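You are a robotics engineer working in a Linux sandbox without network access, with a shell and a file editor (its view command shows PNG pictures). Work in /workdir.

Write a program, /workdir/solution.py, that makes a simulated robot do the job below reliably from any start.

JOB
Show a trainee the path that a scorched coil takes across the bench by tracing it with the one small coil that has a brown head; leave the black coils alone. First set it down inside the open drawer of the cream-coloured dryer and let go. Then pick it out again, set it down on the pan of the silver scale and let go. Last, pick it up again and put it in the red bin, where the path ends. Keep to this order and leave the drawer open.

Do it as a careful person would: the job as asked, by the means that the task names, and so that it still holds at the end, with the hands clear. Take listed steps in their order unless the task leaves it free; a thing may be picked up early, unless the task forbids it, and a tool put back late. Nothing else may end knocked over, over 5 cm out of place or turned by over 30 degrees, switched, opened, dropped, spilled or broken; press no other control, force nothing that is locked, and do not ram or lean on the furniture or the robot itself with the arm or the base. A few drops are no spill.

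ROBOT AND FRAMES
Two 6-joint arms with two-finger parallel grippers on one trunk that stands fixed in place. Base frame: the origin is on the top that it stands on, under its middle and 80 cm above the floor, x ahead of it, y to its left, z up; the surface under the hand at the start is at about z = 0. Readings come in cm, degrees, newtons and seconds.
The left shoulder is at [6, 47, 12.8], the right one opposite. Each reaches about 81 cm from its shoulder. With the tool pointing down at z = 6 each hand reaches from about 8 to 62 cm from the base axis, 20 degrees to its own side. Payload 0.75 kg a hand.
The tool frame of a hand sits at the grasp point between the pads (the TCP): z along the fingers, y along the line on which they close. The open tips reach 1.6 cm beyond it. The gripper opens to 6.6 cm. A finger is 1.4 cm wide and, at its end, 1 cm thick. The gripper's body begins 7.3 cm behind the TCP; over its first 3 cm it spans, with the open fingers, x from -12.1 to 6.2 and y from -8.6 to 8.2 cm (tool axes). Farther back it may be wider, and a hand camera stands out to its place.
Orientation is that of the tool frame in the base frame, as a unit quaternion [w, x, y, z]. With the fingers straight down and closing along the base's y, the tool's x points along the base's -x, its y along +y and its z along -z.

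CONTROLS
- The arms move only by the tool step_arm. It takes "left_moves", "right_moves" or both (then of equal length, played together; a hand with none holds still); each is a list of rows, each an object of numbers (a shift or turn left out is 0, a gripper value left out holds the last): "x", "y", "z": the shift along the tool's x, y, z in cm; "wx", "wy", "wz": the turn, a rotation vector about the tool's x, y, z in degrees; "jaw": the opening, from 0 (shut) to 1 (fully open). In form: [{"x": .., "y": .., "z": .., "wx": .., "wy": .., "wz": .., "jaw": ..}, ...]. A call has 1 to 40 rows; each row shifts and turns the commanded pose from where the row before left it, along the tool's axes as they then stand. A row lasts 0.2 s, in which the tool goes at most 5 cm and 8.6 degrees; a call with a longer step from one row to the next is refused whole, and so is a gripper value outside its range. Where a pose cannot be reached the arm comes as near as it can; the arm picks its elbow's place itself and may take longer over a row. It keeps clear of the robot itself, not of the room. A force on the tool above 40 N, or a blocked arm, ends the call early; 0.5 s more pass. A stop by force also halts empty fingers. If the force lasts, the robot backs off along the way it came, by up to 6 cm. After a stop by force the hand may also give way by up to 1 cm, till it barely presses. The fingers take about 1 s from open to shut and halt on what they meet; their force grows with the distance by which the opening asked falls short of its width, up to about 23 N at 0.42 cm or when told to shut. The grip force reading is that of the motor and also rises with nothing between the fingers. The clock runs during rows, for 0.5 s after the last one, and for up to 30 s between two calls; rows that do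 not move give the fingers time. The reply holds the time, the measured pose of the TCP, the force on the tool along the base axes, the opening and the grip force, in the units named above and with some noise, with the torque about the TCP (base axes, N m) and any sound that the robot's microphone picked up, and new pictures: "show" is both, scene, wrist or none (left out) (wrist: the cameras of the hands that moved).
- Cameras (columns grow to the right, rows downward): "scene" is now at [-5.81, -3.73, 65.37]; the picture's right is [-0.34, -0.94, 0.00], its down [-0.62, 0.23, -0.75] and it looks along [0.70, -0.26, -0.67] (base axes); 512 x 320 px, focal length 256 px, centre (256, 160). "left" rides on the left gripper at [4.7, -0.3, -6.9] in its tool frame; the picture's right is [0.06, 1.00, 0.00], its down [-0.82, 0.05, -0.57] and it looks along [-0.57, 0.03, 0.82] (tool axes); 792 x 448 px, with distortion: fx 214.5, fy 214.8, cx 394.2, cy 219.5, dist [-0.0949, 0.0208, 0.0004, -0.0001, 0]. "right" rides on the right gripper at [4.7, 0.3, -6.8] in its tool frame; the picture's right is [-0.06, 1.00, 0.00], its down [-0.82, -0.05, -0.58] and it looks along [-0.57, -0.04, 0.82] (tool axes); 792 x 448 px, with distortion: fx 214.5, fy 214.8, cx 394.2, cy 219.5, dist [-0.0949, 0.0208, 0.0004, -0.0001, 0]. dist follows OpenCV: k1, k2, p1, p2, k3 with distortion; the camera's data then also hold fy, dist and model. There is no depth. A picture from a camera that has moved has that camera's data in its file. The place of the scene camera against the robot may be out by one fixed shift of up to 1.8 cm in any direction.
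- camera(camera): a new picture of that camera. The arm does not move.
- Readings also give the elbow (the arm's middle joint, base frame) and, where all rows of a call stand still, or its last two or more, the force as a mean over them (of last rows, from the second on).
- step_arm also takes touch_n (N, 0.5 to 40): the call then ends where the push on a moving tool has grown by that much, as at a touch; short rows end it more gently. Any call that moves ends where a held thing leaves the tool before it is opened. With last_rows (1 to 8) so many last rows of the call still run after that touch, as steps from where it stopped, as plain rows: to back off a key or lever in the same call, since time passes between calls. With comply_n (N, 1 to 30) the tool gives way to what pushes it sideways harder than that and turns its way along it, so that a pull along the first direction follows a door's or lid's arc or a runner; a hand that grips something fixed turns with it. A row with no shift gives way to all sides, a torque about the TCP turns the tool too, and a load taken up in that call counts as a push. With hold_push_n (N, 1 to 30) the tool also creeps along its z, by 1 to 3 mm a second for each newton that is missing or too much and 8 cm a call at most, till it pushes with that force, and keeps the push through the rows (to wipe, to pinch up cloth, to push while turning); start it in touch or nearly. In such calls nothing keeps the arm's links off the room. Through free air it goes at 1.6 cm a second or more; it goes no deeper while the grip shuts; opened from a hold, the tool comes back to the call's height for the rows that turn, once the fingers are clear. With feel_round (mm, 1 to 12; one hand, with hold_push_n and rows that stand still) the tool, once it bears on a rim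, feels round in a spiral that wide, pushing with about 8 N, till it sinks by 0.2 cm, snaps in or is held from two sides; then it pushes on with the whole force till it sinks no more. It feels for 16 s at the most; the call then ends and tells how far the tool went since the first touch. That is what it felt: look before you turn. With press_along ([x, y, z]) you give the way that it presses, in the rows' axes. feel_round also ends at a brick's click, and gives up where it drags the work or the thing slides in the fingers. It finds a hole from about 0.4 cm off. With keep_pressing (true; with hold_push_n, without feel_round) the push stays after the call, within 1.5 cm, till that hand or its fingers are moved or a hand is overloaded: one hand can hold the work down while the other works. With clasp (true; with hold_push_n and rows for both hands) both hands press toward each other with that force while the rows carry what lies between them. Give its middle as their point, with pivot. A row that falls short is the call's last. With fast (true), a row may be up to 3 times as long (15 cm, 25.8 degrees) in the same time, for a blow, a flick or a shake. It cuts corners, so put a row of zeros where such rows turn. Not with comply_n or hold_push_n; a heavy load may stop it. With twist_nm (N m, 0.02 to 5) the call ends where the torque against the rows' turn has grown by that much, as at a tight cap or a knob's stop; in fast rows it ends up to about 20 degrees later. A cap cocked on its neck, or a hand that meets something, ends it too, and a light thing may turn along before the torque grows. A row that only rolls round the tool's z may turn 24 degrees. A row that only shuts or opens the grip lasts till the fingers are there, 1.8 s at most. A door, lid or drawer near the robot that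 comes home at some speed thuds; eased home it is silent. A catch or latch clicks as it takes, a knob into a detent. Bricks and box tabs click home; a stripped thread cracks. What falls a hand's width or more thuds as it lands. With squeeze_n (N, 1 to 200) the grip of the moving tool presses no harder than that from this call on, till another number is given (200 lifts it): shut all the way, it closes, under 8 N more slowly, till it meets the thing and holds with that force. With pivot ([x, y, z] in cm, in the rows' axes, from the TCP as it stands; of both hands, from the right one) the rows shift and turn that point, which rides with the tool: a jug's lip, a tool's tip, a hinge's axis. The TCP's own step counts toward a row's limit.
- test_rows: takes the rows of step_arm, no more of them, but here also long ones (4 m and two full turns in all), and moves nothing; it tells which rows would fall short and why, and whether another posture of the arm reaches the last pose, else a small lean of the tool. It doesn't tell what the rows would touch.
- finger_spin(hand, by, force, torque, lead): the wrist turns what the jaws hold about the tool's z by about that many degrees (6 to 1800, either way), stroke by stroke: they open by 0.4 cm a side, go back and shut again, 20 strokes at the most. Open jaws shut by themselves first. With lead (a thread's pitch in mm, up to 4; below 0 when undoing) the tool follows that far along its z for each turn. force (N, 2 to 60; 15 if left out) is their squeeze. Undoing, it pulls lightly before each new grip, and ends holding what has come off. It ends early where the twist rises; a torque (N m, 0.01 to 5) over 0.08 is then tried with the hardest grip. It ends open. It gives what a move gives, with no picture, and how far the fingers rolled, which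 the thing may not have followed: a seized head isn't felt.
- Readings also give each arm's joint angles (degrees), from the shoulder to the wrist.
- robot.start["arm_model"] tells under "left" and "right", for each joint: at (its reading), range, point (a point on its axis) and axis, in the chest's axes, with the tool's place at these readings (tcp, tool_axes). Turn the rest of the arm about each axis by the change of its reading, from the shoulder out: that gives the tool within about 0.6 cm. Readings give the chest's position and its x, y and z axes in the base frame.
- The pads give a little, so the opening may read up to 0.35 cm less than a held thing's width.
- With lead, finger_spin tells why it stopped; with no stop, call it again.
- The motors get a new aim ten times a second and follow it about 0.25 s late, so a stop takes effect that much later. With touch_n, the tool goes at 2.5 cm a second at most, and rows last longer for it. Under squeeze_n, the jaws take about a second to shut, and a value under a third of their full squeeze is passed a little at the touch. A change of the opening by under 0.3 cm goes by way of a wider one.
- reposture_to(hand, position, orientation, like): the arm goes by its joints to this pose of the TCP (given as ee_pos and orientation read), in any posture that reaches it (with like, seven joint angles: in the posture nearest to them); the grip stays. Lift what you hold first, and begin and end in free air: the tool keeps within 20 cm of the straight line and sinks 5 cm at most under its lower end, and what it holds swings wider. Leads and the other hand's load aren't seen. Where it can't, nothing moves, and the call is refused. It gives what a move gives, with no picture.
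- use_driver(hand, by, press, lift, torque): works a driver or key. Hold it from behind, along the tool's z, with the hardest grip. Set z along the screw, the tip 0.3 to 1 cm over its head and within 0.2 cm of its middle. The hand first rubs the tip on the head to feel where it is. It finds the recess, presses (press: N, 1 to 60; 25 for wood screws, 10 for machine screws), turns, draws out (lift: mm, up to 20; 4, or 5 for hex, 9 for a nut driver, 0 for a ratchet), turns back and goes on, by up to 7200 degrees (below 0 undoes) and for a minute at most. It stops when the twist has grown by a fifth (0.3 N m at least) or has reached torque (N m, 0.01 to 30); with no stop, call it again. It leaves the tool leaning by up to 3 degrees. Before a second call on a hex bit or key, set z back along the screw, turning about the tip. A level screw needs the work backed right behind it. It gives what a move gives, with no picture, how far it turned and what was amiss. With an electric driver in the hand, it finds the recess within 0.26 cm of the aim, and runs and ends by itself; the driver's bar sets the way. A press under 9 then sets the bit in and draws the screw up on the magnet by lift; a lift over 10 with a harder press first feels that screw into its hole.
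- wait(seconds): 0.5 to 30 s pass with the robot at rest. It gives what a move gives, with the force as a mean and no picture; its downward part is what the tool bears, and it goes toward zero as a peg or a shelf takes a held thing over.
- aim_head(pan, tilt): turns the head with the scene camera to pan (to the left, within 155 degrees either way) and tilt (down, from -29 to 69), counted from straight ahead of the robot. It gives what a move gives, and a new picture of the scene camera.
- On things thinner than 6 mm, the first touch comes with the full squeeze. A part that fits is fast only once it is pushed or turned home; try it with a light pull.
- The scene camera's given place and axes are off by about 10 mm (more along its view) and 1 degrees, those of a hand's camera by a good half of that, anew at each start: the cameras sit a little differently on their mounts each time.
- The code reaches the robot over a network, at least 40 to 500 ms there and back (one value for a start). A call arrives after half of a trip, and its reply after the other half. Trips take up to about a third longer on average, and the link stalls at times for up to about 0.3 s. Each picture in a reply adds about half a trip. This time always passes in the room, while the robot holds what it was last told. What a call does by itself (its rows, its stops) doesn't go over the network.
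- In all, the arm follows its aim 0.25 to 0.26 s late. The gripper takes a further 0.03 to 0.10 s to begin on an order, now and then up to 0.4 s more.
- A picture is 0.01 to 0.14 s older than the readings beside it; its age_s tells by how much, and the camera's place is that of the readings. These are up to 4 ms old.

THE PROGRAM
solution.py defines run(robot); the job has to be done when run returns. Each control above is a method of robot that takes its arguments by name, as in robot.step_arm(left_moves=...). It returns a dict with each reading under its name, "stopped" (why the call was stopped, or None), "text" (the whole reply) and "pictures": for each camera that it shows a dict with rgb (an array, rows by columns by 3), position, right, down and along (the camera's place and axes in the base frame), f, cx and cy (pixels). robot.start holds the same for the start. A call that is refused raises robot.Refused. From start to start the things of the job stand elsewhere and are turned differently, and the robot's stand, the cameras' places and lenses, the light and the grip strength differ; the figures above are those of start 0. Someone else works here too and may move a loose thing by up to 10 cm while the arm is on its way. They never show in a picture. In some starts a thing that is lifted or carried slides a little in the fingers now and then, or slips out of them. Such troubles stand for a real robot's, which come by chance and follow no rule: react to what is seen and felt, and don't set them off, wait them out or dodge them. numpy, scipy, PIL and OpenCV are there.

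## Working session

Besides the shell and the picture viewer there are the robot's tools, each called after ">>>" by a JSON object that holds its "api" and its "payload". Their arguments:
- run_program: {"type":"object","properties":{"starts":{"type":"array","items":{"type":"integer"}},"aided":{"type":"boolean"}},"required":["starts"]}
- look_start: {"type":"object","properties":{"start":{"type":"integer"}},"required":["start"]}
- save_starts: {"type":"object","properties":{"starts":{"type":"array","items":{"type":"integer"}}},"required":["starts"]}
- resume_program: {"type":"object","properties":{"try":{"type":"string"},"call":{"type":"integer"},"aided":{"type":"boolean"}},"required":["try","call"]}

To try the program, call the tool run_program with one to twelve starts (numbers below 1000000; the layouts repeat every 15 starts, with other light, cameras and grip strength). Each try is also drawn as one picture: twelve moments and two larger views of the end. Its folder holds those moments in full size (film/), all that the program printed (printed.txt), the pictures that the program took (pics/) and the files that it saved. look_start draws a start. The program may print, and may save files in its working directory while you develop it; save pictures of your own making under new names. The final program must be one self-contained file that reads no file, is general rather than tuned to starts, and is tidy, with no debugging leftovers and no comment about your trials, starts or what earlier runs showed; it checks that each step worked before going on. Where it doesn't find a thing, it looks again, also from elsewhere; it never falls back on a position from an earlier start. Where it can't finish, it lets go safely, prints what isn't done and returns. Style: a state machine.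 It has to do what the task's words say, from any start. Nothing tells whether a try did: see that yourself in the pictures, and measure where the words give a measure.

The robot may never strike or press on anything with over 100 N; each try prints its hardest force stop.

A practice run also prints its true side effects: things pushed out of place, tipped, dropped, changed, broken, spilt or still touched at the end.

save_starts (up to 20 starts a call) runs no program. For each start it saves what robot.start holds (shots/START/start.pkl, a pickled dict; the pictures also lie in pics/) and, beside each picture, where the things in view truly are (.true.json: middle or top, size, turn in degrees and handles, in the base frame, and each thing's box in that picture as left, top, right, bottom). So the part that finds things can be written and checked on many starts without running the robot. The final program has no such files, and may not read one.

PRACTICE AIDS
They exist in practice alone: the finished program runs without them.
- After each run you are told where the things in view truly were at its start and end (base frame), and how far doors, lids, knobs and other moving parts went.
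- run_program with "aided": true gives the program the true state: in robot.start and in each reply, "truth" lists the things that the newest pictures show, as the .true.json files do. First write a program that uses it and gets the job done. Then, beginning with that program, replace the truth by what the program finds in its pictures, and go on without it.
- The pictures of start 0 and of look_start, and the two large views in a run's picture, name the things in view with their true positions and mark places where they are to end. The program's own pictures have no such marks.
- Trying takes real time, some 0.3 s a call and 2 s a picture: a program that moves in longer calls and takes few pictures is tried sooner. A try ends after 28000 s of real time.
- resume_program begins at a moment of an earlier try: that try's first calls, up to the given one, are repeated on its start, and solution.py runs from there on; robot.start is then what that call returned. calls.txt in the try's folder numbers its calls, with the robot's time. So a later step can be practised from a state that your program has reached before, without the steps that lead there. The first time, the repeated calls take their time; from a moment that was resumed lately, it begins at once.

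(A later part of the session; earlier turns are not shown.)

```bash
cd /workdir && cat dev/p2_things.py dev/p3_arm.py
```

```text
# ---------------------------------------------------------------- the things

@dataclass(frozen=True, eq=False)
class Kind:
    """A thing's shape in its own frame, which lies on the bench.

    Boxes are (x0, x1, y0, y1, z0, z1). A floor is a box's top on which the coil can
    rest; the first is where it is to be set down. The spot by which the thing is first
    noticed is (point, radius, channel, sign).
    """
    name: str
    boxes: list
    floors: tuple = ()
    outline: np.ndarray = None
    spot: tuple = None


def front_mark(x, corners, *look):
    """The rim of a figure on an upright face that looks along -x."""
    return set_at(mark(corners, 0, *look), Pose(x * X, np.array([-Y, Z, -X]).T))


def dryer_kind():
    floor, body = (-8.4, 8.4, -10.3, 10.3, 0, 3), (8.4, 31.3, -12.7, 12.7, 0, 14)
    walls = [(-8.4, 8.4, y - 0.3, y + 0.3, 0, 6) for y in (-10.5, 10.5)]
    front, handle = (-9.5, -8.35, -12.4, 12.4, 0, 10.2), (-13.35, -9.5, -4.6, 4.6, 6, 7.3)
    controls = (11, 15, -10, 10.5, 14, 17.2)
    outline = np.vstack([
        mark(rectangle(*body[:4]), 14, SHADE, 0, 2),
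        *[prism(oval(13, y, 1.45, 1.45, 6), 14.3, 15.2, SHADE, -1, 2, 1.5) for y in (0, 8.5)],
        mark(oval(13, -8.5, 1.2, 1.2, 6), 15, GREEN, 1, 2, 2),
        front_mark(8.4, rectangle(-5, 5, 10.9, 13.05), SHADE, -1, 2, 1.5),
        edge((8.4, -10.8, 10.05), (8.4, 10.8, 10.05), -X, 0 * X, SHADE, -1, 2),
        mark(rectangle(*front[:4]), 10.2, SHADE, 0, 2, 0.6),
        mark(rectangle(-13.35, -12.45, -4.5, 4.5), 6.75, SHADE, -1, 2, 1.5),
        *[edge((-7, y, 5.45), (8.4, y, 5.45), Z, 0 * Z, SHADE, 0, 2, 0.6) for y in (-10.45, 10.45)],
        edge((-6, -10.3, 3), (8, -10.3, 3), Y, 0 * Y, SHADE, 1, 2),
        edge((8, 10.3, 3), (-6, 10.3, 3), -Y, 0 * Y, SHADE, 1, 2)])
    return Kind("dryer's drawer", [floor, body, *walls, front, handle, controls], (floor, body),
                outline, ((13, 0, 14.8), 2.4, SHADE, -1))


def scale_kind():
    pan, plate = (-7, 7, -7.3, 7.3, 0, 1.8), (-12.7, 9.1, -8.4, 8.4, 0, 1.8)
    outline = np.vstack([mark(rectangle(*plate[:4], 1.2), 1.8, SHADE, 0, 1.5),
                         mark(rectangle(-11.5, -9.3, -3, 3), 1.8, GREEN, 1, 1.5, 1.5),
                         mark(oval(-10.4, -5.5, 1.05, 1.05, 6), 2, SHADE, -1, 1.5, 3)])
    return Kind("scale", [plate], (pan, plate), outline, ((-10.4, 0, 1.8), 3, GREEN, 1))


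def bin_kind(name, channel):
    floor = (-4.6, 4.6, -6.6, 6.6, 0, 0.4)
    walls = [(x - 0.2, x + 0.2, -7, 7, 0, 5) for x in (-4.8, 4.8)]
    walls += [(-5, 5, y - 0.2, y + 0.2, 0, 5) for y in (-6.8, 6.8)]
    outline = prism(rectangle(-5, 5, -7, 7, 0.3), 0, 5, channel, 1, 1.5)
    return Kind(name, [floor, *walls], (floor,), outline, ((0, 0, 2.8), 9, channel, 1))


def press_kind():
    base, tower = (-5.7, 10.7, -7.1, 7.1, 0, 1.8), (-3, 10, -6.5, 4.5, 0, 35.5)
    outline = np.vstack([prism(rectangle(*base[:4]), 0, 1.8, SHADE, -1, 1.5),
                         front_mark(-1.8, rectangle(-1.9, 1.9, 18.8, 21), SHADE, 1, 1.5),
                         prism(oval(0, -4.4, 2, 2), 32.8, 34.2, SHADE, -1, 1.5, 0.4)])
    return Kind("press", [base, tower], (), outline, ((2.5, 0, 1.8), 9, SHADE, -1))


def robot_kind():
    mast = [(-5, 5, -5, 5, 0, 2.5), (-3.5, 3.5, -3.5, 3.5, 0, 9), (-2.3, 2.3, -2.3, 2.3, 0, 70)]
    bases = [(x0, x1, y - half, y + half, 0, top) for y in (-47, 47) for x0, x1, half, top in
             ((-5, 14.5, 10, 1.5), (-0.5, 12.5, 5, 17), (0.5, 11.5, 7, 17), (-15, 0, 5, 8))]
    return Kind("robot", mast + bases)


STATIONS = (dryer_kind(), scale_kind(), bin_kind("red bin", RED))
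OBSTACLES = (bin_kind("green bin", GREEN), press_kind())
ROBOT = robot_kind()

# The coil is a bar with three pins; its head is a flat ring on the last pin.
# Its frame lies in the ring, with x along the bar and z up the pins.
COIL_BAR = (-4.25, 0.35, -0.35, 0.35, -5.33, -4.03)
COIL_MIDDLE = np.array([-1.95, 0, -2.7])
COIL_HULL = np.vstack([grid(*np.reshape(COIL_BAR, (3, 2))),
                       [(0, y, z) for y, z in oval(0, 0, 0.9, 1.37, 12)]])
COIL_BALLS = np.array([(x, 0, -4.7, 0.7, 2.5) for x in (-3.7, -0.2)])
# The ways in which it rests, by the direction that points down: upright, on a side, on end.
COIL_RESTS = unit(np.array([-Z, Y - 0.1 * Z, -Y - 0.1 * Z, X]))
REST_COSTS = np.array([0, 1.5, 1.5, 6])


def coil_outlines(close_up):
    """The outlines of the coil's body and of its ring; from close up, pins and creases show."""
    x0, x1, y0, y1, z0, z1 = COIL_BAR
    body = [prism(rectangle(x0, x1, y0, y1), z0, z1, SHADE, -0.4 if close_up else -1, 0.45)]
    if close_up:
        body += [edge((x, 0, -3.6), (x, 0, -2.65), -side * Y, side * Y, SHADE, 0, 0.45, 1.3)
                 for pin in (0, -1.95, -3.9) for side, x in ((-1, pin - 0.12), (1, pin + 0.12))]
        body += [edge((x0, y, z1), (x1, y, z1), y * Y, 0 * Y, SHADE, 0, 0.45, 0.5) for y in (y0, y1)]
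    ring = prism(oval(0, 0, 0.95, 1.45, 12), -0.3, 0.3, BROWN, 1, 0.6, 1.5)
    return np.vstack(body), set_at(ring, Pose(np.zeros(3), np.array([Y, Z, X]).T))


COIL_FROM_AFAR, COIL_CLOSE_UP = coil_outlines(False), coil_outlines(True)


@dataclass(frozen=True)
class Grip:
    """Where and along which axis of the coil the fingers close, and how far beyond the TCP."""
    point: tuple
    axis: np.ndarray
    width: float
    depth: float
    cost: float


GRIPS = (Grip((0, 0, 0.35), X, 0.6, 0.85, 0), Grip((0, 0, 0), Y, 1.8, 1.0, 2.5),
         Grip((-1.95, 0, -4.68), X, 4.6, 1.35, 3), Grip((-3.2, 0, -4.7), Y, 0.7, 1.0, 4))


# ---------------------------------------------------------------- the arm's shape

SHOULDERS = {"left": np.array([6, 47, 12.8]), "right": np.array([6, -47, 12.8])}
UPPER_ARM, FOREARM, WRIST_TO_TCP = 30.6, 30.0, 20.0
FULL_OPENING = 6.6
DOWN = np.diag([-1.0, 1.0, -1.0])
SAG = 1.5
SINK_STEP, TOUCH = 0.2, 4.0
BARRED = 100.0
WORK_AREA = (-10, 78, -80, 45)
PARK = np.array([0, 35, 42, 0, 0, -45.0])


def pose_of(stance, side):
    """The tool pose of a stance: bearing and reach from the shoulder, height, spin, lean."""
    bearing, reach, height, spin = np.moveaxis(stance[..., :4], -1, 0)
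    facing = turn(Z, bearing)
    origin = SHOULDERS[side] * FLAT + facing[..., 0] * reach[..., None] + Z * height[..., None]
    return Pose(origin, facing @ rotation(stance[..., 4:] @ [X, Y]) @ turn(Z, spin) @ DOWN)


def stance_of(tool, side):
    offset = (tool.origin - SHOULDERS[side]) * FLAT
    axes = turn(Z, -heading(offset)) @ tool.axes @ DOWN
    lean = swing(Z, axes[..., 2])
    spin = heading((rotation(-lean) @ axes)[..., 0])
    return np.stack([heading(offset), length(offset), tool.origin[..., 2], spin,
                     lean[..., 0], lean[..., 1]], -1)


def posture(tool, side):
    """Wrist, elbow and the room left in the joints (1 is ample, 0 is none)."""
    wrist = tool.place(-WRIST_TO_TCP * Z)
    offset = wrist - SHOULDERS[side]
    span = length(offset)
    across = unit(np.cross(Z, offset))
    cosine = (UPPER_ARM ** 2 + span ** 2 - FOREARM ** 2) / (2 * UPPER_ARM * span)
    lean = angle_between(Z, offset) - np.degrees(np.arccos(np.clip(cosine, -1, 1)))
    elbow = SHOULDERS[side] + UPPER_ARM * rotation(across * lean[..., None])[..., 2]
    forearm, fingers = unit(wrist - elbow), tool.axes[..., 2]
    hinge = np.cross(forearm, fingers)
    bend = np.degrees(np.arctan2(dot(hinge, across), dot(forearm, fingers)))
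    roll = angle_between(hinge, tool.axes[..., 1])
    room = [(59.5 - span) / 12, (span - 12) / 5, (79 - lean) / 8,
            (bend - 4) / 16, (123 - bend) / 8, (170 - roll) / 20]
    return wrist, elbow, np.stack(room, -1)


def joint_axes(tool, side):
    """The axes about which the joints turn the hand, as columns."""
    wrist, elbow, _ = posture(tool, side)
    forearm, fingers = unit(wrist - elbow), tool.axes[..., 2]
    return np.stack([Z + 0 * wrist, unit(np.cross(Z, wrist - SHOULDERS[side])), forearm,
                     unit(np.cross(forearm, fingers)), fingers], -1)


def hand_balls(opening):
    """Balls that cover the hand: centre in the tool frame, radius and the gap wanted."""
    finger = [(0, 0.4, 1.1, 0.5, 0.5), (-0.2, 0.8, -0.4, 1.0, 0.8),
              (-0.5, 1.3, -2.5, 1.6, 1.2), (0, 2.2, -5, 2.5, 1.5)]
    fingers = [(x, sign * (y + opening / 2), *rest) for x, y, *rest in finger for sign in (-1, 1)]
    rail = [(x, y, -9.3, 2.3, 2.5) for x in (-1.6, 1.6) for y in (-6.6, -2.2, 2.2, 6.6)]
    cameras = [(4.7, 0, -7.6, 1.8, 2.5), (-6, 0, -9.8, 2.7, 2.5), (-9.7, -1, -9.6, 2.6, 2.5),
               (-9.7, 1, -9.6, 2.6, 2.5), (-9.4, 0, -13, 3, 2.5)]
    return np.array([*fingers, *rail, *cameras, (0, 0, -14, 4, 2.5)])


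# ---------------------------------------------------------------- planning

def box_distance(points, box):
    low, high = np.array(box[0::2], np.float32), np.array(box[1::2], np.float32)
    beyond = np.maximum(low - points, points - high)
    x, y, z = np.moveaxis(np.maximum(beyond, 0), -1, 0)
    inside = np.maximum(np.maximum(beyond[..., 0], beyond[..., 1]), beyond[..., 2])
    return np.sqrt(x * x + y * y + z * z) + np.minimum(inside, 0)


class Bench:
    """The things found so far, with their poses."""

    def __init__(self):
        self.poses = {ROBOT: ORIGIN}

    def floors(self):
        """Each floor as a box, with the pose of the thing that it belongs to."""
        return [((*WORK_AREA, -1, 0), ORIGIN),
                *((floor, pose) for kind, pose in self.poses.items() for floor in kind.floors)]

    def floors_at(self, point, doubt=2.5):
        """The heights of the floors that could bear the coil at a point that may be off by doubt."""
        gaps = [(floor[5], box_distance(pose.local(point), (*floor[:4], -999, 999)))
                for floor, pose in self.floors()]
        cover = max((height for height, gap in gaps if gap < -doubt), default=0)
        return {height for height, gap in gaps if gap < doubt and height >= cover}

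    def distance(self, points):
        """From points to the nearest thing that stands on the bench."""
        distances = []
        for kind, pose in self.poses.items():
            local = pose.local(points).astype(np.float32)
            distances += [box_distance(local, box) for box in kind.boxes]
        return np.minimum.reduce(distances)

    def hidden(self, point, eyes):
        """0 where a point is in plain view from eyes, above 1 where something is in the way."""
        steps = np.arange(1, 12, 0.5)
        line = point + unit(eyes - point)[..., None, :] * steps[:, None]
        return np.clip(1 - (self.distance(line) / (0.2 * steps)).min(-1), 0, 2)

    def risk(self, tool, side, balls):
        """For a stack of tool poses: 0 with room to spare, BARRED or more where they fail."""
        wrist, elbow, room = posture(tool, side)
        forearm = np.stack([wrist + share * (elbow - wrist) for share in (0, 0.25, 0.5, 0.75)], -2)
        centres = np.concatenate([tool.place(balls[:, :3]), forearm], -2)
        radius, wanted = np.vstack([balls[:, 3:], [(4, 3)] * 4]).T
        gaps = (np.minimum(self.distance(centres), centres[..., 2] + 0.2) - radius) / wanted
        gaps = np.concatenate([gaps, room], -1)
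        return (np.clip(1 - gaps, 0, 4) ** 2).sum(-1) + BARRED * (gaps.min(-1) < 0)

    def route(self, start, goal, side, balls, loaded):
        """Stances from start to goal that keep clear; a load stays low and over bare bench."""
        a, b = stance_of(start, side), stance_of(goal, side)
        plans = [[a, a, a, b, b, b]]
        for rise, reach, lean, steep in product((0, 3, 6, 10, 16), (0, 22, 30, 38, 46), (1, 0), (1, 0)):
            top = max(a[2], b[2]) + rise
            ups = [np.r_[end[:2], top, end[3:]] for end in (a, b)]
            mids = [np.r_[end[0], reach or end[1], top, end[3], lean * end[4:]] for end in (a, b)]
            plans.append([a, ups[0], *mids, ups[1], b] if steep else [a, a, *mids, b, b])
        plans = np.array(plans)
        shares = (np.arange(16)[:, None] + 0.5) / 16
        tools = pose_of(plans[:, :-1, None] + np.diff(plans, axis=1)[:, :, None] * shares, side)
        corners = pose_of(plans, side)
        ways = strides(corners[:, :-1], corners[:, 1:])
        cost = 0.1 + 3 * self.risk(tools.moved(-SAG * Z), side, balls * [1, 1, 1, 1, 2])
        if loaded:
            over_things = np.clip(1 - self.distance(tools.origin * FLAT + Z) / 4, 0, 1)
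            cost += 0.15 * over_things + 0.012 * tools.origin[..., 2]
        return plans[np.argmin((cost.mean(-1) * ways).sum(-1))]


def strides(a, b):
    """How many rows it takes at least to go from poses a to poses b."""
    cosine = ((a.axes * b.axes).sum((-1, -2)) - 1) / 2
    angle = np.degrees(np.arccos(np.clip(cosine, -1, 1)))
    return np.maximum(length(b.origin - a.origin) / 4.5, angle / 8)


# ---------------------------------------------------------------- moving

class Halted(Exception):
    """A move ended before its last row."""


class Arm:
    """One arm. Its tool pose is the reading, turned by the joint offsets that pictures reveal."""

    def __init__(self, robot, side):
        self.robot, self.side, self.reply = robot, side, robot.start
        self.command = self.reading
        self.offsets, self.doubt = np.zeros(5), 2.8 ** 2 * np.eye(5)
        self.drags = [6.0]        # the friction that shows as a push while the hand sinks freely

    @property
    def reading(self):
        w, x, y, z = self.reply[self.side + "_orientation"]
        return Pose(np.array(self.reply[self.side + "_ee_pos"], float),
                    Rotation.from_quat([x, y, z, w]).as_matrix())

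    @property
    def tool(self):
        return self.tilted(self.reading, self.offsets)

    @property
    def opening(self):
        return self.reply[self.side + "_opening"]

    @property
    def push(self):
        """The upward force on the hand beyond what friction accounts for."""
        return self.reply[self.side + "_contact_force"][2] - np.median(self.drags)

    def tilted(self, pose, offsets):
        return Pose(pose.origin, rotation(joint_axes(pose, self.side) @ offsets) @ pose.axes)

    def calibrate(self, error, noise):
        """Weigh in a turn that the tool's pose was seen to lack; return the turn that it is given."""
        axes = joint_axes(self.reading, self.side)
        doubt = self.doubt + 0.3 ** 2 * np.eye(5)
        scatter = axes @ doubt @ axes.T + np.diag(np.square(noise))
        surprise = error @ np.linalg.solve(scatter, error)
        gain = doubt @ axes.T @ np.linalg.inv(scatter * max(1, surprise / 6))
        self.offsets, self.doubt = self.offsets + gain @ error, doubt - gain @ axes @ doubt
        return rotation(axes @ gain @ error)

    def step(self, rows, **options):
        self.reply = self.robot.step_arm(**{self.side + "_moves": rows}, **options)
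        fell_short = "out of reach" in self.reply["text"] or strides(self.command, self.reading) > 1
        if self.reply["stopped"] or fell_short:
            self.command = self.reading
        if self.reply["stopped"]:
            raise Halted(self.reply["stopped"])

    def rest(self, rows=1, **options):
        self.step([{"z": 0.0}] * rows, **options)

    def grip(self, opening, **options):
        self.step([{"jaw": opening / FULL_OPENING}, {"z": 0.0}], **options)

    def glide(self, goal, pace, pause=0):
        """Command the tool to a stance, easing in and out, and keep still for pause rows."""
        start = stance_of(self.command, self.side)
        shares = np.linspace(0, 1, 100)
        path = pose_of(start + np.outer(shares, goal - start), self.side)
        way = np.r_[0, np.cumsum(strides(path[:-1], path[1:]) + 1e-9)]
        count = int(np.ceil(way[-1] * np.pi / 2 / pace))
        eased = (1 - np.cos(np.linspace(0, np.pi, count + 1))) / 2
        path = pose_of(start + np.outer(np.interp(eased * way[-1], way, shares), goal - start), self.side)
        steps = path[:-1].inverse() @ path[1:]
        rows = [dict(zip(("x", "y", "z", "wx", "wy", "wz"), row))
                for row in np.hstack([steps.origin, rotation_vector(steps.axes)]).tolist()]
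        rows += [{"z": 0.0}] * pause
        for first in range(0, len(rows), 40):
            self.command = path[min(first + 40, count)]
            self.step(rows[first:first + 40])

    def travel(self, stances, pace=1.0):
        """Go through the stances of true tool poses that follow the first."""
        for before, stance in zip(stances, stances[1:]):
            if np.abs(stance - before).max() > 0.01:
                goal = self.tilted(pose_of(stance, self.side), -self.offsets)
                self.glide(stance_of(goal, self.side), pace)

    def nudge(self, shift, spin=(0, 0, 0), pause=0):
        self.glide(stance_of(self.command.nudged(np.r_[shift, spin]), self.side), 0.2, pause)

    def settle(self, goal, tolerance):
        """Steer by the readings to a pose nearby."""
        for _ in range(3):
            shift = goal.origin - self.tool.origin
            spin = rotation_vector(goal.axes @ self.tool.axes.T)
            if length(shift) < tolerance and length(spin) < 5 * tolerance or self.push > 3 * TOUCH:
                break
            self.nudge(shift, spin)

    def sink(self, height):
        """Go down in small steps, at most to a height; True if something bears the hand before that."""
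        stall = 0.0
        while self.reading.origin[2] > height + SINK_STEP / 2 and stall < 5:
            before = self.reading.origin[2]
            self.nudge(-SINK_STEP * Z, pause=3)
            way = before - self.reading.origin[2]
            stall += SINK_STEP - way
            if way > SINK_STEP / 2 and self.push < 3 * TOUCH:
                stall = 0.0
                self.drags.append(self.push + np.median(self.drags))
            elif self.push > TOUCH:
                self.nudge(max(stall, 0) * Z)
                return True
        return False
```

```bash
cd /workdir && cat dev/p4_find.py
```

```text
# ---------------------------------------------------------------- finding things

def spots(view, height, radius, channel, sign, count):
    """The strongest light or dark spots of a radius on a level plane, strongest first."""
    pitch = radius / 6
    xs, ys = np.arange(*WORK_AREA[:2], pitch), np.arange(*WORK_AREA[2:], pitch)
    points = grid(xs, ys, [height]).reshape(len(xs), len(ys), 3)
    pixels = view.project(points)
    level = cv2.GaussianBlur(sign * sample(view.channels[channel], pixels), (0, 0), 2.5)
    rim = [np.roll(level, shift, (0, 1)) for shift in np.int32(np.round(oval(0, 0, 9, 9, 12)))]
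    contrast = (level - np.sort(rim, 0)[-4]) * sample(view.clear, pixels)
    peaks = (level == cv2.dilate(level, np.ones((5, 5)))) & (contrast > 0.01)
    return points[peaks][np.argsort(-contrast[peaks])[:count]]


def best_fits(view, outline, poses, slack, doubt, tries=3):
    """Refine the most promising distinct poses of a stack; return (pose, match), best first."""
    promise = np.concatenate([view.match(outline, poses[i:i + 2000], slack)
                              for i in range(0, len(poses.origin), 2000)])
    fits = []
    for _ in range(tries):
        pose = poses[np.argmax(promise)]
        fits.append(fit(view, outline, pose, doubt, (slack, slack / 2.5, 0)))
        alike = (poses.axes * pose.axes).sum((1, 2)) > 2.8
        promise[alike & (length(poses.origin - pose.origin) < 3)] = -1
    return sorted(fits, key=lambda found: -found[1])


def search(view, kind):
    """Look for a thing anywhere in a view; return its likeliest pose and match."""
    point, radius, *look = kind.spot
    places = spots(view, point[2], radius, *look, count=12)
    if not len(places):
        return None, 0.0
    offsets = np.array([-1, 0, 1]) * radius / 4.5
    which, x, y, yaw = grid(range(len(places)), offsets, offsets, range(0, 360, 6)).T
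    poses = level_pose(x, y, yaw)
    poses = poses.moved(places[which.astype(int)] - poses.axes @ point)
    return best_fits(view, kind.outline, poses, 3, (1, 1, 0.4, 0.1, 0.1, 4))[0]


def search_near(view, kind, pose):
    """Look for a thing that stands at a pose or has been shifted from there."""
    offsets, doubt = np.arange(-12, 12.1, 1.5), (0.7, 0.7, 0.6, 0.1, 0.1, 2.5)
    steps = grid(offsets, offsets, [0], [0], [0], range(-40, 41, 8))
    shifted, _ = best_fits(view, kind.outline, pose.nudged(steps), 7.5, doubt)[0]
    fits = [fit(view, kind.outline, start, doubt, (slack, 3, 1.5, 0), sway=4)
            for start, slack in ((pose, 9), (shifted, 4.5))]
    return max(fits, key=lambda found: found[1] - 0.003 * length(found[0].origin - pose.origin))


def lowest(axes):
    """How far the coil reaches below its ring when turned by axes."""
    return (axes[..., 2, :] @ COIL_HULL.T).min(-1)


def search_coil(view, bench, parts, slack, known=None):
    """Fit the coil, in each way that it can rest, to the brown patches of a view."""
    brown = cv2.GaussianBlur(view.channels[BROWN], (0, 0), 0.7) * view.clear
    heights = {floor[5] for floor, _ in bench.floors()}
    guesses = [] if known is None else [known[None]]
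    for level in (0.12, 0.24, 0.36):
        _, _, stats, centres = cv2.connectedComponentsWithStats(np.uint8(brown > level))
        for area, pixel in zip(stats[1:, cv2.CC_STAT_AREA], centres[1:]):
            for rest, floor in product(COIL_RESTS, heights) if area > 2 else ():
                axes = rotation(swing(rest, -Z))
                ring = view.at_height(pixel, floor - lowest(axes))
                size = area * (view.camera.local(ring)[2] / view.focal[0]) ** 2
                in_range = length(ring - view.camera.origin) < view.range
                if 0.3 < size < 9 and in_range and floor in bench.floors_at(ring):
                    guesses.append(Pose(np.tile(ring, (36, 1)), turn(Z, range(0, 360, 10)) @ axes))
    if not guesses:
        return []
    poses = Pose(np.vstack([g.origin for g in guesses]), np.vstack([g.axes for g in guesses]))
    fits = best_fits(view, np.vstack(parts), poses, slack, (0.4, 0.4, 0.6, 1.5, 1.5, 5), tries=4)
    return [(pose, match) for pose, match in fits
            if min(view.match(part, pose[None], unseen=0.1) for part in parts) > 0.25]


def search_held(view, hold):
    """Fit the coil in the tool's frame, allowing for a slide and a swing between the pads."""
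    outline, shifts = np.vstack(COIL_CLOSE_UP), np.arange(-0.9, 1, 0.3)
    steps = grid(shifts, [0], shifts, [0], range(-100, 101, 4), [0])
    poses = hold.slid(steps)
    promise = view.match(outline, poses, 3) - 0.03 * length(steps[:, :3]) - 0.0005 * np.abs(steps[:, 4])
    return fit(view, outline, poses[np.argmax(promise)], (0.3, 0.05, 0.4, 1, 3, 1), (3, 1.5, 0))


class HandCamera:
    """The camera on an arm; its place on the hand is measured by the fingers that it sees."""

    def __init__(self, arm):
        self.arm = arm
        self.mount = arm.reading.inverse() @ View(arm.reply["pictures"][arm.side]).camera
        self.best_match = 0.0
        self.view = self.develop()

    def look(self):
        self.arm.rest(show="wrist")
        self.view = self.develop()

    def develop(self):
        view, opening = View(self.arm.reply["pictures"][self.arm.side]), self.arm.opening
        view.camera = self.mount
        if opening > 3:
            hand, match = fit(view, self.finger_outline(opening), ORIGIN,
                              (0.5, 0.5, 0.7, 0.3, 0.3, 0.5), (9, 4.5, 1.5, 0), 9, sway=0)
            if match > self.best_match:
                self.mount, self.best_match = hand.inverse() @ self.mount, match
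        view.camera = self.mount
        self.hide_fingers(view, opening)
        view.camera, view.pivot = self.arm.tool @ self.mount, self.arm.tool.origin
        view.sway, view.range = 3.0, 38.0
        return view

    def view_in_tool_frame(self):
        view = copy(self.view)
        view.camera, view.sway, view.unseen = self.mount, 0.0, 0.1
        return view

    @staticmethod
    def finger_outline(opening):
        corners = np.array([(0.73, 1.9, -1), (0.48, 0.03, 1.6), (-0.48, 0.03, 1.6), (-1.83, 0.4, -2)])
        corners += opening / 2 * Y
        return np.vstack([edge(a, b, X - Z, 0 * Z, SHADE, -1, 0.25, weight)
                          for finger in (corners, corners[::-1] * [1, -1, 1])
                          for a, b, weight in zip(finger, finger[1:], (1, 3, 1))])

    @staticmethod
    def hide_fingers(view, opening):
        corners = np.array([(-2.6, 0.3, -5), (-1.83, 0.25, -2), (-0.5, -0.1, 1.7), (0.6, -0.1, 1.7),
                            (0.95, 2.6, -2), (2.4, 0.9, -4.3), (2.5, 9, -4.4), (0, 9, -6.5)])
        rim = np.vstack([np.linspace(a, b, 6) for a, b in zip(corners, corners[1:])])
        clear = np.ones(view.clear.shape, np.uint8)
        for sign in (-1, 1):
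            pixels = view.project((rim + opening / 2 * Y) * [1, sign, 1])
            skirt = [(pixels[-1, 0], 2000), (pixels[0, 0], 2000)]
            cv2.fillPoly(clear, [np.int32(np.vstack([pixels, skirt]))], 0)
        clear[400:] = 0
        view.clear = cv2.erode(clear, np.ones((5, 5))).astype(np.float32)
```

```bash
cd /workdir && cat dev/p5_plan.py
```

```text
# ---------------------------------------------------------------- choosing poses

SIDE = "right"
HOVER = 6.5
RELEASE_GAP = 2.6
HAND_CAMERA, CLEAR_SIGHT = np.array([4.7, 0, -6.8]), unit(Z - 0.15 * X)


@dataclass(frozen=True)
class Hold:
    """A way to hold the coil: the grip, the coil's pose in the tool frame, the opening before it."""
    grip: Grip
    coil: Pose
    opening: float

    def balls(self):
        return np.vstack([hand_balls(self.grip.width),
                          np.hstack([self.coil.place(COIL_BALLS[:, :3]), COIL_BALLS[:, 3:]])])

    def pinched(self, coil):
        """This hold on a coil that the pads centre and square as they close on it."""
        axis = coil.axes @ self.grip.axis
        axes = rotation(swing(axis, np.sign(axis[1]) * Y)) @ coil.axes
        point = coil.place(self.grip.point) * (X + Z)
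        return replace(self, coil=Pose(point - axes @ self.grip.point, axes))

    def slid(self, steps):
        """The coil's poses after it has shifted and turned about the pinched point."""
        point = self.coil.place(self.grip.point)
        return ORIGIN.moved(point).nudged(steps) @ self.coil.moved(-point)

    @property
    def release(self):
        return min(self.grip.width + RELEASE_GAP, FULL_OPENING)


def awkwardness(tools):
    """A mild cost for any tool pose but the one that leans a little away from the shoulder."""
    stance = stance_of(tools, SIDE)
    return (stance[..., 3] / 100) ** 2 + (length(stance[..., 4:] - [0, -25]) / 40) ** 2


def likeness(tools, others):
    return sum(np.exp(-strides(tools, other) / 3) for other in others)


def resting(coil, bench):
    """The coil's pose laid exactly on the nearest floor, in the nearest way of resting."""
    rest = COIL_RESTS[np.argmin(COIL_RESTS @ coil.axes[2])]
    axes = rotation(swing(coil.axes @ rest, -Z)) @ coil.axes
    foot = coil.origin[2] + lowest(coil.axes)
    floor = min(bench.floors_at(coil.place(COIL_MIDDLE)), key=lambda height: abs(height - foot), default=0)
    return Pose(coil.origin * FLAT + (floor - lowest(axes)) * Z, axes)


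def margin(station, coil):
    """How far inside the rim of a station's floor the coil lies, given in the station's frame."""
    return -box_distance(coil.place(COIL_HULL), (*station.floors[0][:4], -99, 99)).max(-1)


def choose_placing(bench, station, hold):
    """The best pose for the held coil on a station, in the station's frame, and its cost."""
    floor, shares = station.floors[0], (-0.25, 0, 0.25)
    rest, tilt, x, y, yaw = grid(range(len(COIL_RESTS)), (0, -25, 25), shares, shares, range(0, 360, 15)).T
    axes = turn(Z, yaw) @ rotation(swing(COIL_RESTS[rest.astype(int)], -Z)) @ turn(hold.grip.axis, tilt)
    origin = np.stack([x * floor[1], y * floor[3], floor[5] - lowest(axes)], -1)
    coils = Pose(origin - (axes @ COIL_MIDDLE) * FLAT, axes)
    tools = bench.poses[station] @ coils @ hold.coil.inverse()
    cost = REST_COSTS[rest.astype(int)] + np.abs(tilt) / 3 + 3 * np.hypot(x, y) ** 2 + awkwardness(tools)
    cost += 12 * np.clip(1 - margin(station, coils) / 3, 0, 1) ** 2
    downward = tools.axes[:, 2, 2] < -0.3
    cost = cost[downward] + bench.risk(tools[downward], SIDE, hand_balls(hold.release))
    return coils[downward][np.argmin(cost)], cost.min()


def choose_hold(bench, coil, station, misses):
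    """The best hold for taking the coil from where it rests to a station, and the cost of taking it."""
    options = []
    for grip, sign, pitch, gap in product(GRIPS, (1, -1), range(-30, 61, 5), (3.2, 1.8)):
        across, opening = sign * coil.axes @ grip.axis, min(grip.width + gap, FULL_OPENING)
        if abs(across[2]) > 0.5:
            continue
        along = turn(across, -pitch) @ unit(across * across[2] - Z)
        tool = Pose(coil.place(grip.point) - grip.depth * along,
                    np.array([np.cross(across, along), across, along]).T)
        way = Pose(tool.origin + np.outer([0, 2, HOVER], Z), np.array([tool.axes] * 3))
        cost = bench.risk(way, SIDE, hand_balls(opening)).max() + awkwardness(tool)
        cost += grip.cost + 1.5 * (gap < 3) + 4 * likeness(tool, misses)
        cost += 2 * bench.hidden(coil.origin, way[-1].place(HAND_CAMERA))
        options.append((cost, Hold(grip, tool.inverse() @ coil, opening)))
    options.sort(key=lambda option: option[0])
    cost, hold = min(options[:32], key=lambda option: option[0] + min(
        choose_placing(bench, station, option[1])[1], BARRED / 2))
    return hold, cost


def choose_vantage(bench, point, distance, axes, balls, misses):
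    """A safe tool pose, turned little from axes, in which the hand's camera sees a point.

    The point is to lie about that distance from the camera, in the part of the picture
    that the fingers leave free.
    """
    spin, pitch, away = grid(range(-180, 180, 20), range(-45, 46, 15), (23, 28, 33, 40)).T
    turned = turn(Z, spin) @ axes @ turn(Y, pitch)
    sight = turned @ -CLEAR_SIGHT
    tools = Pose(point + away[:, None] * sight - turned @ HAND_CAMERA, turned)
    cost = (spin / 50) ** 2 + (pitch / 20) ** 2 + np.abs(away - distance) / 8 + 0.5 * awkwardness(tools)
    cost += 3 * bench.hidden(point, point + sight) + (sight[:, 2] > 0.94) + 8 * likeness(tools, misses)
    return tools[np.argmin(cost + bench.risk(tools.moved(-SAG * Z), SIDE, balls))]
```

```bash
cd /workdir && cat dev/p6_job.py
```

```text
# ---------------------------------------------------------------- the job

HEAD_AIMS = ((-30, 55), (10, 55), (-65, 62), (-10, 40), (45, 62))
PARK_BEARINGS = (0, -25, 25)
SQUEEZE = 15
SURE_OF_COIL = 0.45
SURE_OF_KNOWN_COIL = 0.37
SURE_OF_HOLD = 0.30
SURE_OF_THING = 0.40
VISITS_PER_LEG = 10


class Job:
    """The state machine: each state is a method that returns the next state, or None at the end."""

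    def __init__(self, robot):
        self.robot = robot
        self.arm = Arm(robot, SIDE)
        self.camera = HandCamera(self.arm)
        self.bench = Bench()
        self.leg = 0              # how many stations are done
        self.coil = None          # where the coil was last seen resting
        self.chosen = None        # how it is meant to lie in the hand
        self.hold = None          # how it lies in the hand while it is held
        self.released = False     # whether it has just been set down on the station
        self.leads = []           # poses at which to look for it
        self.misses = []          # tool poses from which a look or a grasp failed
        self.surveys = 0
        self.visits = Counter()

    def run(self):
        state = self.clear_view
        while state:
            self.visits[self.leg, state] += 1
            if self.visits[self.leg, state] > VISITS_PER_LEG:
                state = self.give_up
            try:
                state = state()
            except (Halted, self.robot.Refused) as reason:
                print("A move ended early:", reason)
                state = self.recover

    # ------------------------------------------------------------ states

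    def clear_view(self):
        """Raise the hands out of the head camera's view of the bench."""
        for arm in (Arm(self.robot, "left"), self.arm):
            if arm.tool.origin[1] < 30:
                start = stance_of(arm.tool, arm.side)
                raised = np.r_[start[0], min(start[1], 45), PARK[2] + 4, start[3], PARK[4:]]
                arm.travel([start, raised, PARK])
        return self.survey

    def park(self):
        """Move the hand aside for another survey, each time to another side."""
        self.move_to(pose_of(np.r_[PARK_BEARINGS[self.surveys % len(PARK_BEARINGS)], PARK[1:]], SIDE))
        return self.survey

    def survey(self):
        """Find the things on the bench, and leads to the coil, with the head camera."""
        aims = HEAD_AIMS if self.surveys else HEAD_AIMS[:2]
        self.surveys += 1
        views = [View(self.robot.aim_head(pan=pan, tilt=tilt)["pictures"]["scene"]) for pan, tilt in aims]
        for kind in STATIONS + OBSTACLES:
            pose, match = max((search(view, kind) for view in views), key=lambda found: found[1])
            if match > SURE_OF_THING:
                self.bench.poses[kind] = levelled(pose)
        if not all(station in self.bench.poses for station in STATIONS):
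            return self.park
        if self.hold:
            return self.carry
        fits = [found for view in views for found in search_coil(view, self.bench, COIL_FROM_AFAR, 1.5)]
        self.leads = []
        for pose, _ in sorted(fits, key=lambda found: -found[1]):
            if len(self.leads) < 3 and all(length(pose.origin - lead.origin) > 6 for lead in self.leads):
                self.leads.append(pose)
        if self.coil:
            self.leads += [self.upright_at(self.bench.poses[station].origin) for station in STATIONS]
        return self.find_coil

    def find_coil(self):
        """Follow the leads with the hand's camera until it sees the coil."""
        while self.leads:
            lead = resting(self.leads.pop(0), self.bench)
            hold, _ = choose_hold(self.bench, lead, self.station, [])
            axes = self.arm.tool.axes if self.released else (lead @ hold.coil.inverse()).axes
            tried = []
            while len(tried) < 2:
                tried.append(choose_vantage(self.bench, lead.place(COIL_MIDDLE), 23, axes, self.balls(), tried))
                self.move_to(tried[-1])
                if self.sight_coil(lead):
                    return self.check
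        return self.park

    def check(self):
        """Count a station as done if the coil has been set down on it."""
        released, self.released = self.released, False
        if (released or self.station is STATIONS[-1]) and self.on_station():
            print("The coil is in its place at the", self.station.name)
            self.leg, self.misses = self.leg + 1, []
        elif released:
            print("The coil has missed the", self.station.name)
            return self.park
        return self.approach if self.leg < len(STATIONS) else self.finish

    def approach(self):
        """Choose a hold and bring the open fingers down over the coil, steering by sight."""
        planned = self.coil
        self.chosen, cost = choose_hold(self.bench, resting(planned, self.bench), self.station, self.misses)
        if cost >= BARRED:
            print("There is no room for the hand at the coil")
            return self.look_again()
        self.arm.grip(self.chosen.opening)
        self.move_to(self.grasp_pose().moved(HOVER * Z))
        if not self.sight_coil(self.coil):
            return self.look_again()
        for height in (3.8, 2.0):
            if strides(self.coil, planned) > 2.5 or length(self.coil.origin - planned.origin) > 3:
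                self.withdraw()
                return self.approach
            self.arm.settle(self.grasp_pose().moved(height * Z), 0.3)
            self.track_coil()
        return self.grasp

    def grasp(self):
        """Close on the coil, lift it and make sure that it came along."""
        goal = self.grasp_pose()
        if length(goal.origin - self.arm.tool.origin) > 3.5:
            return self.look_again()
        self.arm.settle(goal.moved(1.6 * Z), 0.35)
        self.arm.sink(goal.origin[2])
        self.track_coil()
        hold = self.chosen.pinched(self.arm.tool.inverse() @ self.coil)
        if length(hold.coil.origin - self.chosen.coil.origin) > 0.9:
            return self.look_again()
        self.arm.grip(0, squeeze_n=SQUEEZE)
        self.hold = hold
        if abs(self.arm.opening - hold.grip.width) < 0.45:
            self.withdraw()
            if self.holding():
                return self.carry
        self.misses.append(self.arm.tool)
        return self.lost

    def carry(self):
        """Take the coil to where the hand's camera sees the station, and measure both afresh."""
        tried = []
        for _ in range(4):
            before = self.bench.poses[self.station]
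            placing, _ = choose_placing(self.bench, self.station, self.hold)
            axes = (before @ placing @ self.hold.coil.inverse()).axes
            x0, x1, *_, top = self.station.boxes[0]
            point = before.place([(x0 + x1) / 2, 0, top + 1])
            vantage = choose_vantage(self.bench, point, 28, axes, self.balls(), tried)
            self.move_to(vantage)
            if not self.sight_hold():
                return self.lost
            if not self.locate_station():
                tried.append(vantage)
            elif length(self.bench.poses[self.station].origin - before.origin) < 5:
                return self.set_down
        return self.park

    def set_down(self):
        """Lower the coil onto the station until it rests there, and let go."""
        placing, cost = choose_placing(self.bench, self.station, self.hold)
        if cost >= BARRED:
            print("The", self.station.name, "is out of the hand's reach")
            return self.give_up
        planned = self.bench.poses[self.station] @ placing @ self.hold.coil.inverse()
        self.move_to(planned.moved(6 * Z))
        if not self.sight_hold():
            return self.lost
        if not self.locate_station():
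            return self.carry
        goal = self.bench.poses[self.station] @ placing @ self.hold.coil.inverse()
        if length(goal.origin - planned.origin) > 3 or strides(goal, planned) > 1.5:
            return self.set_down
        if not self.lower(goal):
            self.withdraw()
            return self.carry if self.holding() else self.lost
        self.coil = self.arm.tool @ self.hold.coil
        self.leads, self.released = [self.coil], True
        self.let_go()
        return self.find_coil

    def lost(self):
        """The coil is not properly in the hand: look for it underneath."""
        print("The coil is not in the hand")
        self.leads = [self.upright_at(self.arm.tool.origin), self.coil]
        self.let_go()
        return self.find_coil

    def recover(self):
        """Go on after a move that ended early."""
        self.arm.rest(4)
        if self.hold and not self.holding():
            return self.lost
        if self.coil and not self.hold:
            return self.look_again()
        self.withdraw()
        return self.carry if self.hold else self.park

    def finish(self):
        with suppress(Halted, self.robot.Refused):
            self.move_to(pose_of(PARK, SIDE))
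        print("The path is traced")

    def give_up(self):
        """Put the coil back where it was picked up, clear the hand and say what is left."""
        with suppress(Halted, self.robot.Refused):
            if self.hold:
                goal = self.coil @ self.hold.coil.inverse()
                self.move_to(goal.moved(6 * Z))
                self.lower(goal)
        with suppress(Halted, self.robot.Refused):
            if self.hold:
                self.let_go()
            self.withdraw()
        print("Not done:", ", ".join("the coil to the " + station.name for station in STATIONS[self.leg:]))

    # ------------------------------------------------------------ seeing

    @property
    def station(self):
        return STATIONS[self.leg]

    def upright_at(self, point):
        """An upright coil on the highest floor under a point."""
        floor = max(self.bench.floors_at(point, 0), default=0)
        return Pose(point * FLAT + (floor - COIL_BAR[4]) * Z, np.eye(3))

    def look_again(self):
        """Give up this try at the coil and look at it from farther off."""
        self.misses.append(self.arm.tool)
        self.withdraw()
        self.leads.insert(0, self.coil)
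        return self.find_coil

    def sight_coil(self, guess):
        """Take a picture; True if it shows the coil resting somewhere."""
        self.camera.look()
        for pose, match in search_coil(self.camera.view, self.bench, COIL_CLOSE_UP, 4.5, guess):
            expected = self.coil and length(pose.origin - self.coil.origin) < 7
            if match > (SURE_OF_KNOWN_COIL if expected else SURE_OF_COIL):
                self.coil = pose
                return True
        return False

    def track_coil(self):
        """Weigh in another picture of the coil; from close up it may be hidden."""
        before = self.coil
        if self.sight_coil(before) and length(self.coil.origin - before.origin) < 0.8:
            self.coil = self.coil.moved((before.origin - self.coil.origin) / 2)

    def sight_hold(self):
        """Take a picture and follow the coil if it has slid in the fingers; False if it is gone."""
        self.camera.look()
        if not self.holding():
            return False
        coil, match = search_held(self.camera.view_in_tool_frame(), self.hold)
        change = coil @ self.hold.coil.inverse()
        slid = length(coil.origin - self.hold.coil.origin) > 0.8 or length(rotation_vector(change.axes)) > 4
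        if slid and match > SURE_OF_HOLD:
            self.hold = replace(self.hold, coil=coil)
        return True

    def locate_station(self):
        """Find the station in the last picture; as it stands level, it shows how the hand is tilted."""
        before = self.bench.poses[self.station]
        pose, _ = search_near(self.camera.view, self.station, before)
        if self.camera.view.support(self.station.outline, pose) < SURE_OF_THING:
            return False
        yaw = wrap(heading(before.axes[:, 0]) - heading(pose.axes[:, 0]))
        unmoved = length(pose.origin - before.origin) < 4 and abs(yaw) < 10
        correction = self.arm.calibrate(swing(pose.axes[:, 2], Z) + yaw * Z, (1.2, 1.2, 2 if unmoved else 1000))
        pivot = self.arm.tool.origin
        self.bench.poses[self.station] = levelled(Pose(pivot, correction) @ pose.moved(-pivot))
        return True

    def on_station(self):
        if length((self.coil.origin - self.bench.poses[self.station].origin) * FLAT) > 15:
            return False
        self.locate_station()
        coil = self.bench.poses[self.station].inverse() @ self.coil
        above_floor = coil.origin[2] + lowest(coil.axes) - self.station.floors[0][5]
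        return margin(self.station, coil) > -0.5 and abs(above_floor) < 1.5

    def holding(self):
        return self.arm.opening > 0.12

    # ------------------------------------------------------------ handling

    def balls(self):
        return self.hold.balls() if self.hold else hand_balls(self.arm.opening)

    def move_to(self, goal):
        loaded = self.hold is not None
        self.arm.travel(self.bench.route(self.arm.tool, goal, SIDE, self.balls(), loaded), 0.7 if loaded else 1)

    def grasp_pose(self):
        return self.coil @ self.chosen.coil.inverse()

    def withdraw(self):
        """Raise the hand straight up, if it is low."""
        if self.arm.tool.origin[2] < 25:
            self.arm.nudge(6 * Z)

    def lower(self, goal):
        """Lower the hand until the coil rests; False if it does not, or does so too high up."""
        for height in (3.5, 1.6):
            self.arm.settle(goal.moved(height * Z), 0.35)
        rests = self.arm.sink(goal.origin[2] - 5)
        return rests and self.holding() and self.arm.tool.origin[2] < goal.origin[2] + 1.5

    def let_go(self):
        opening, self.hold = self.hold.release, None
        self.arm.grip(opening)
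        self.withdraw()


def run(robot):
    Job(robot).run()
```

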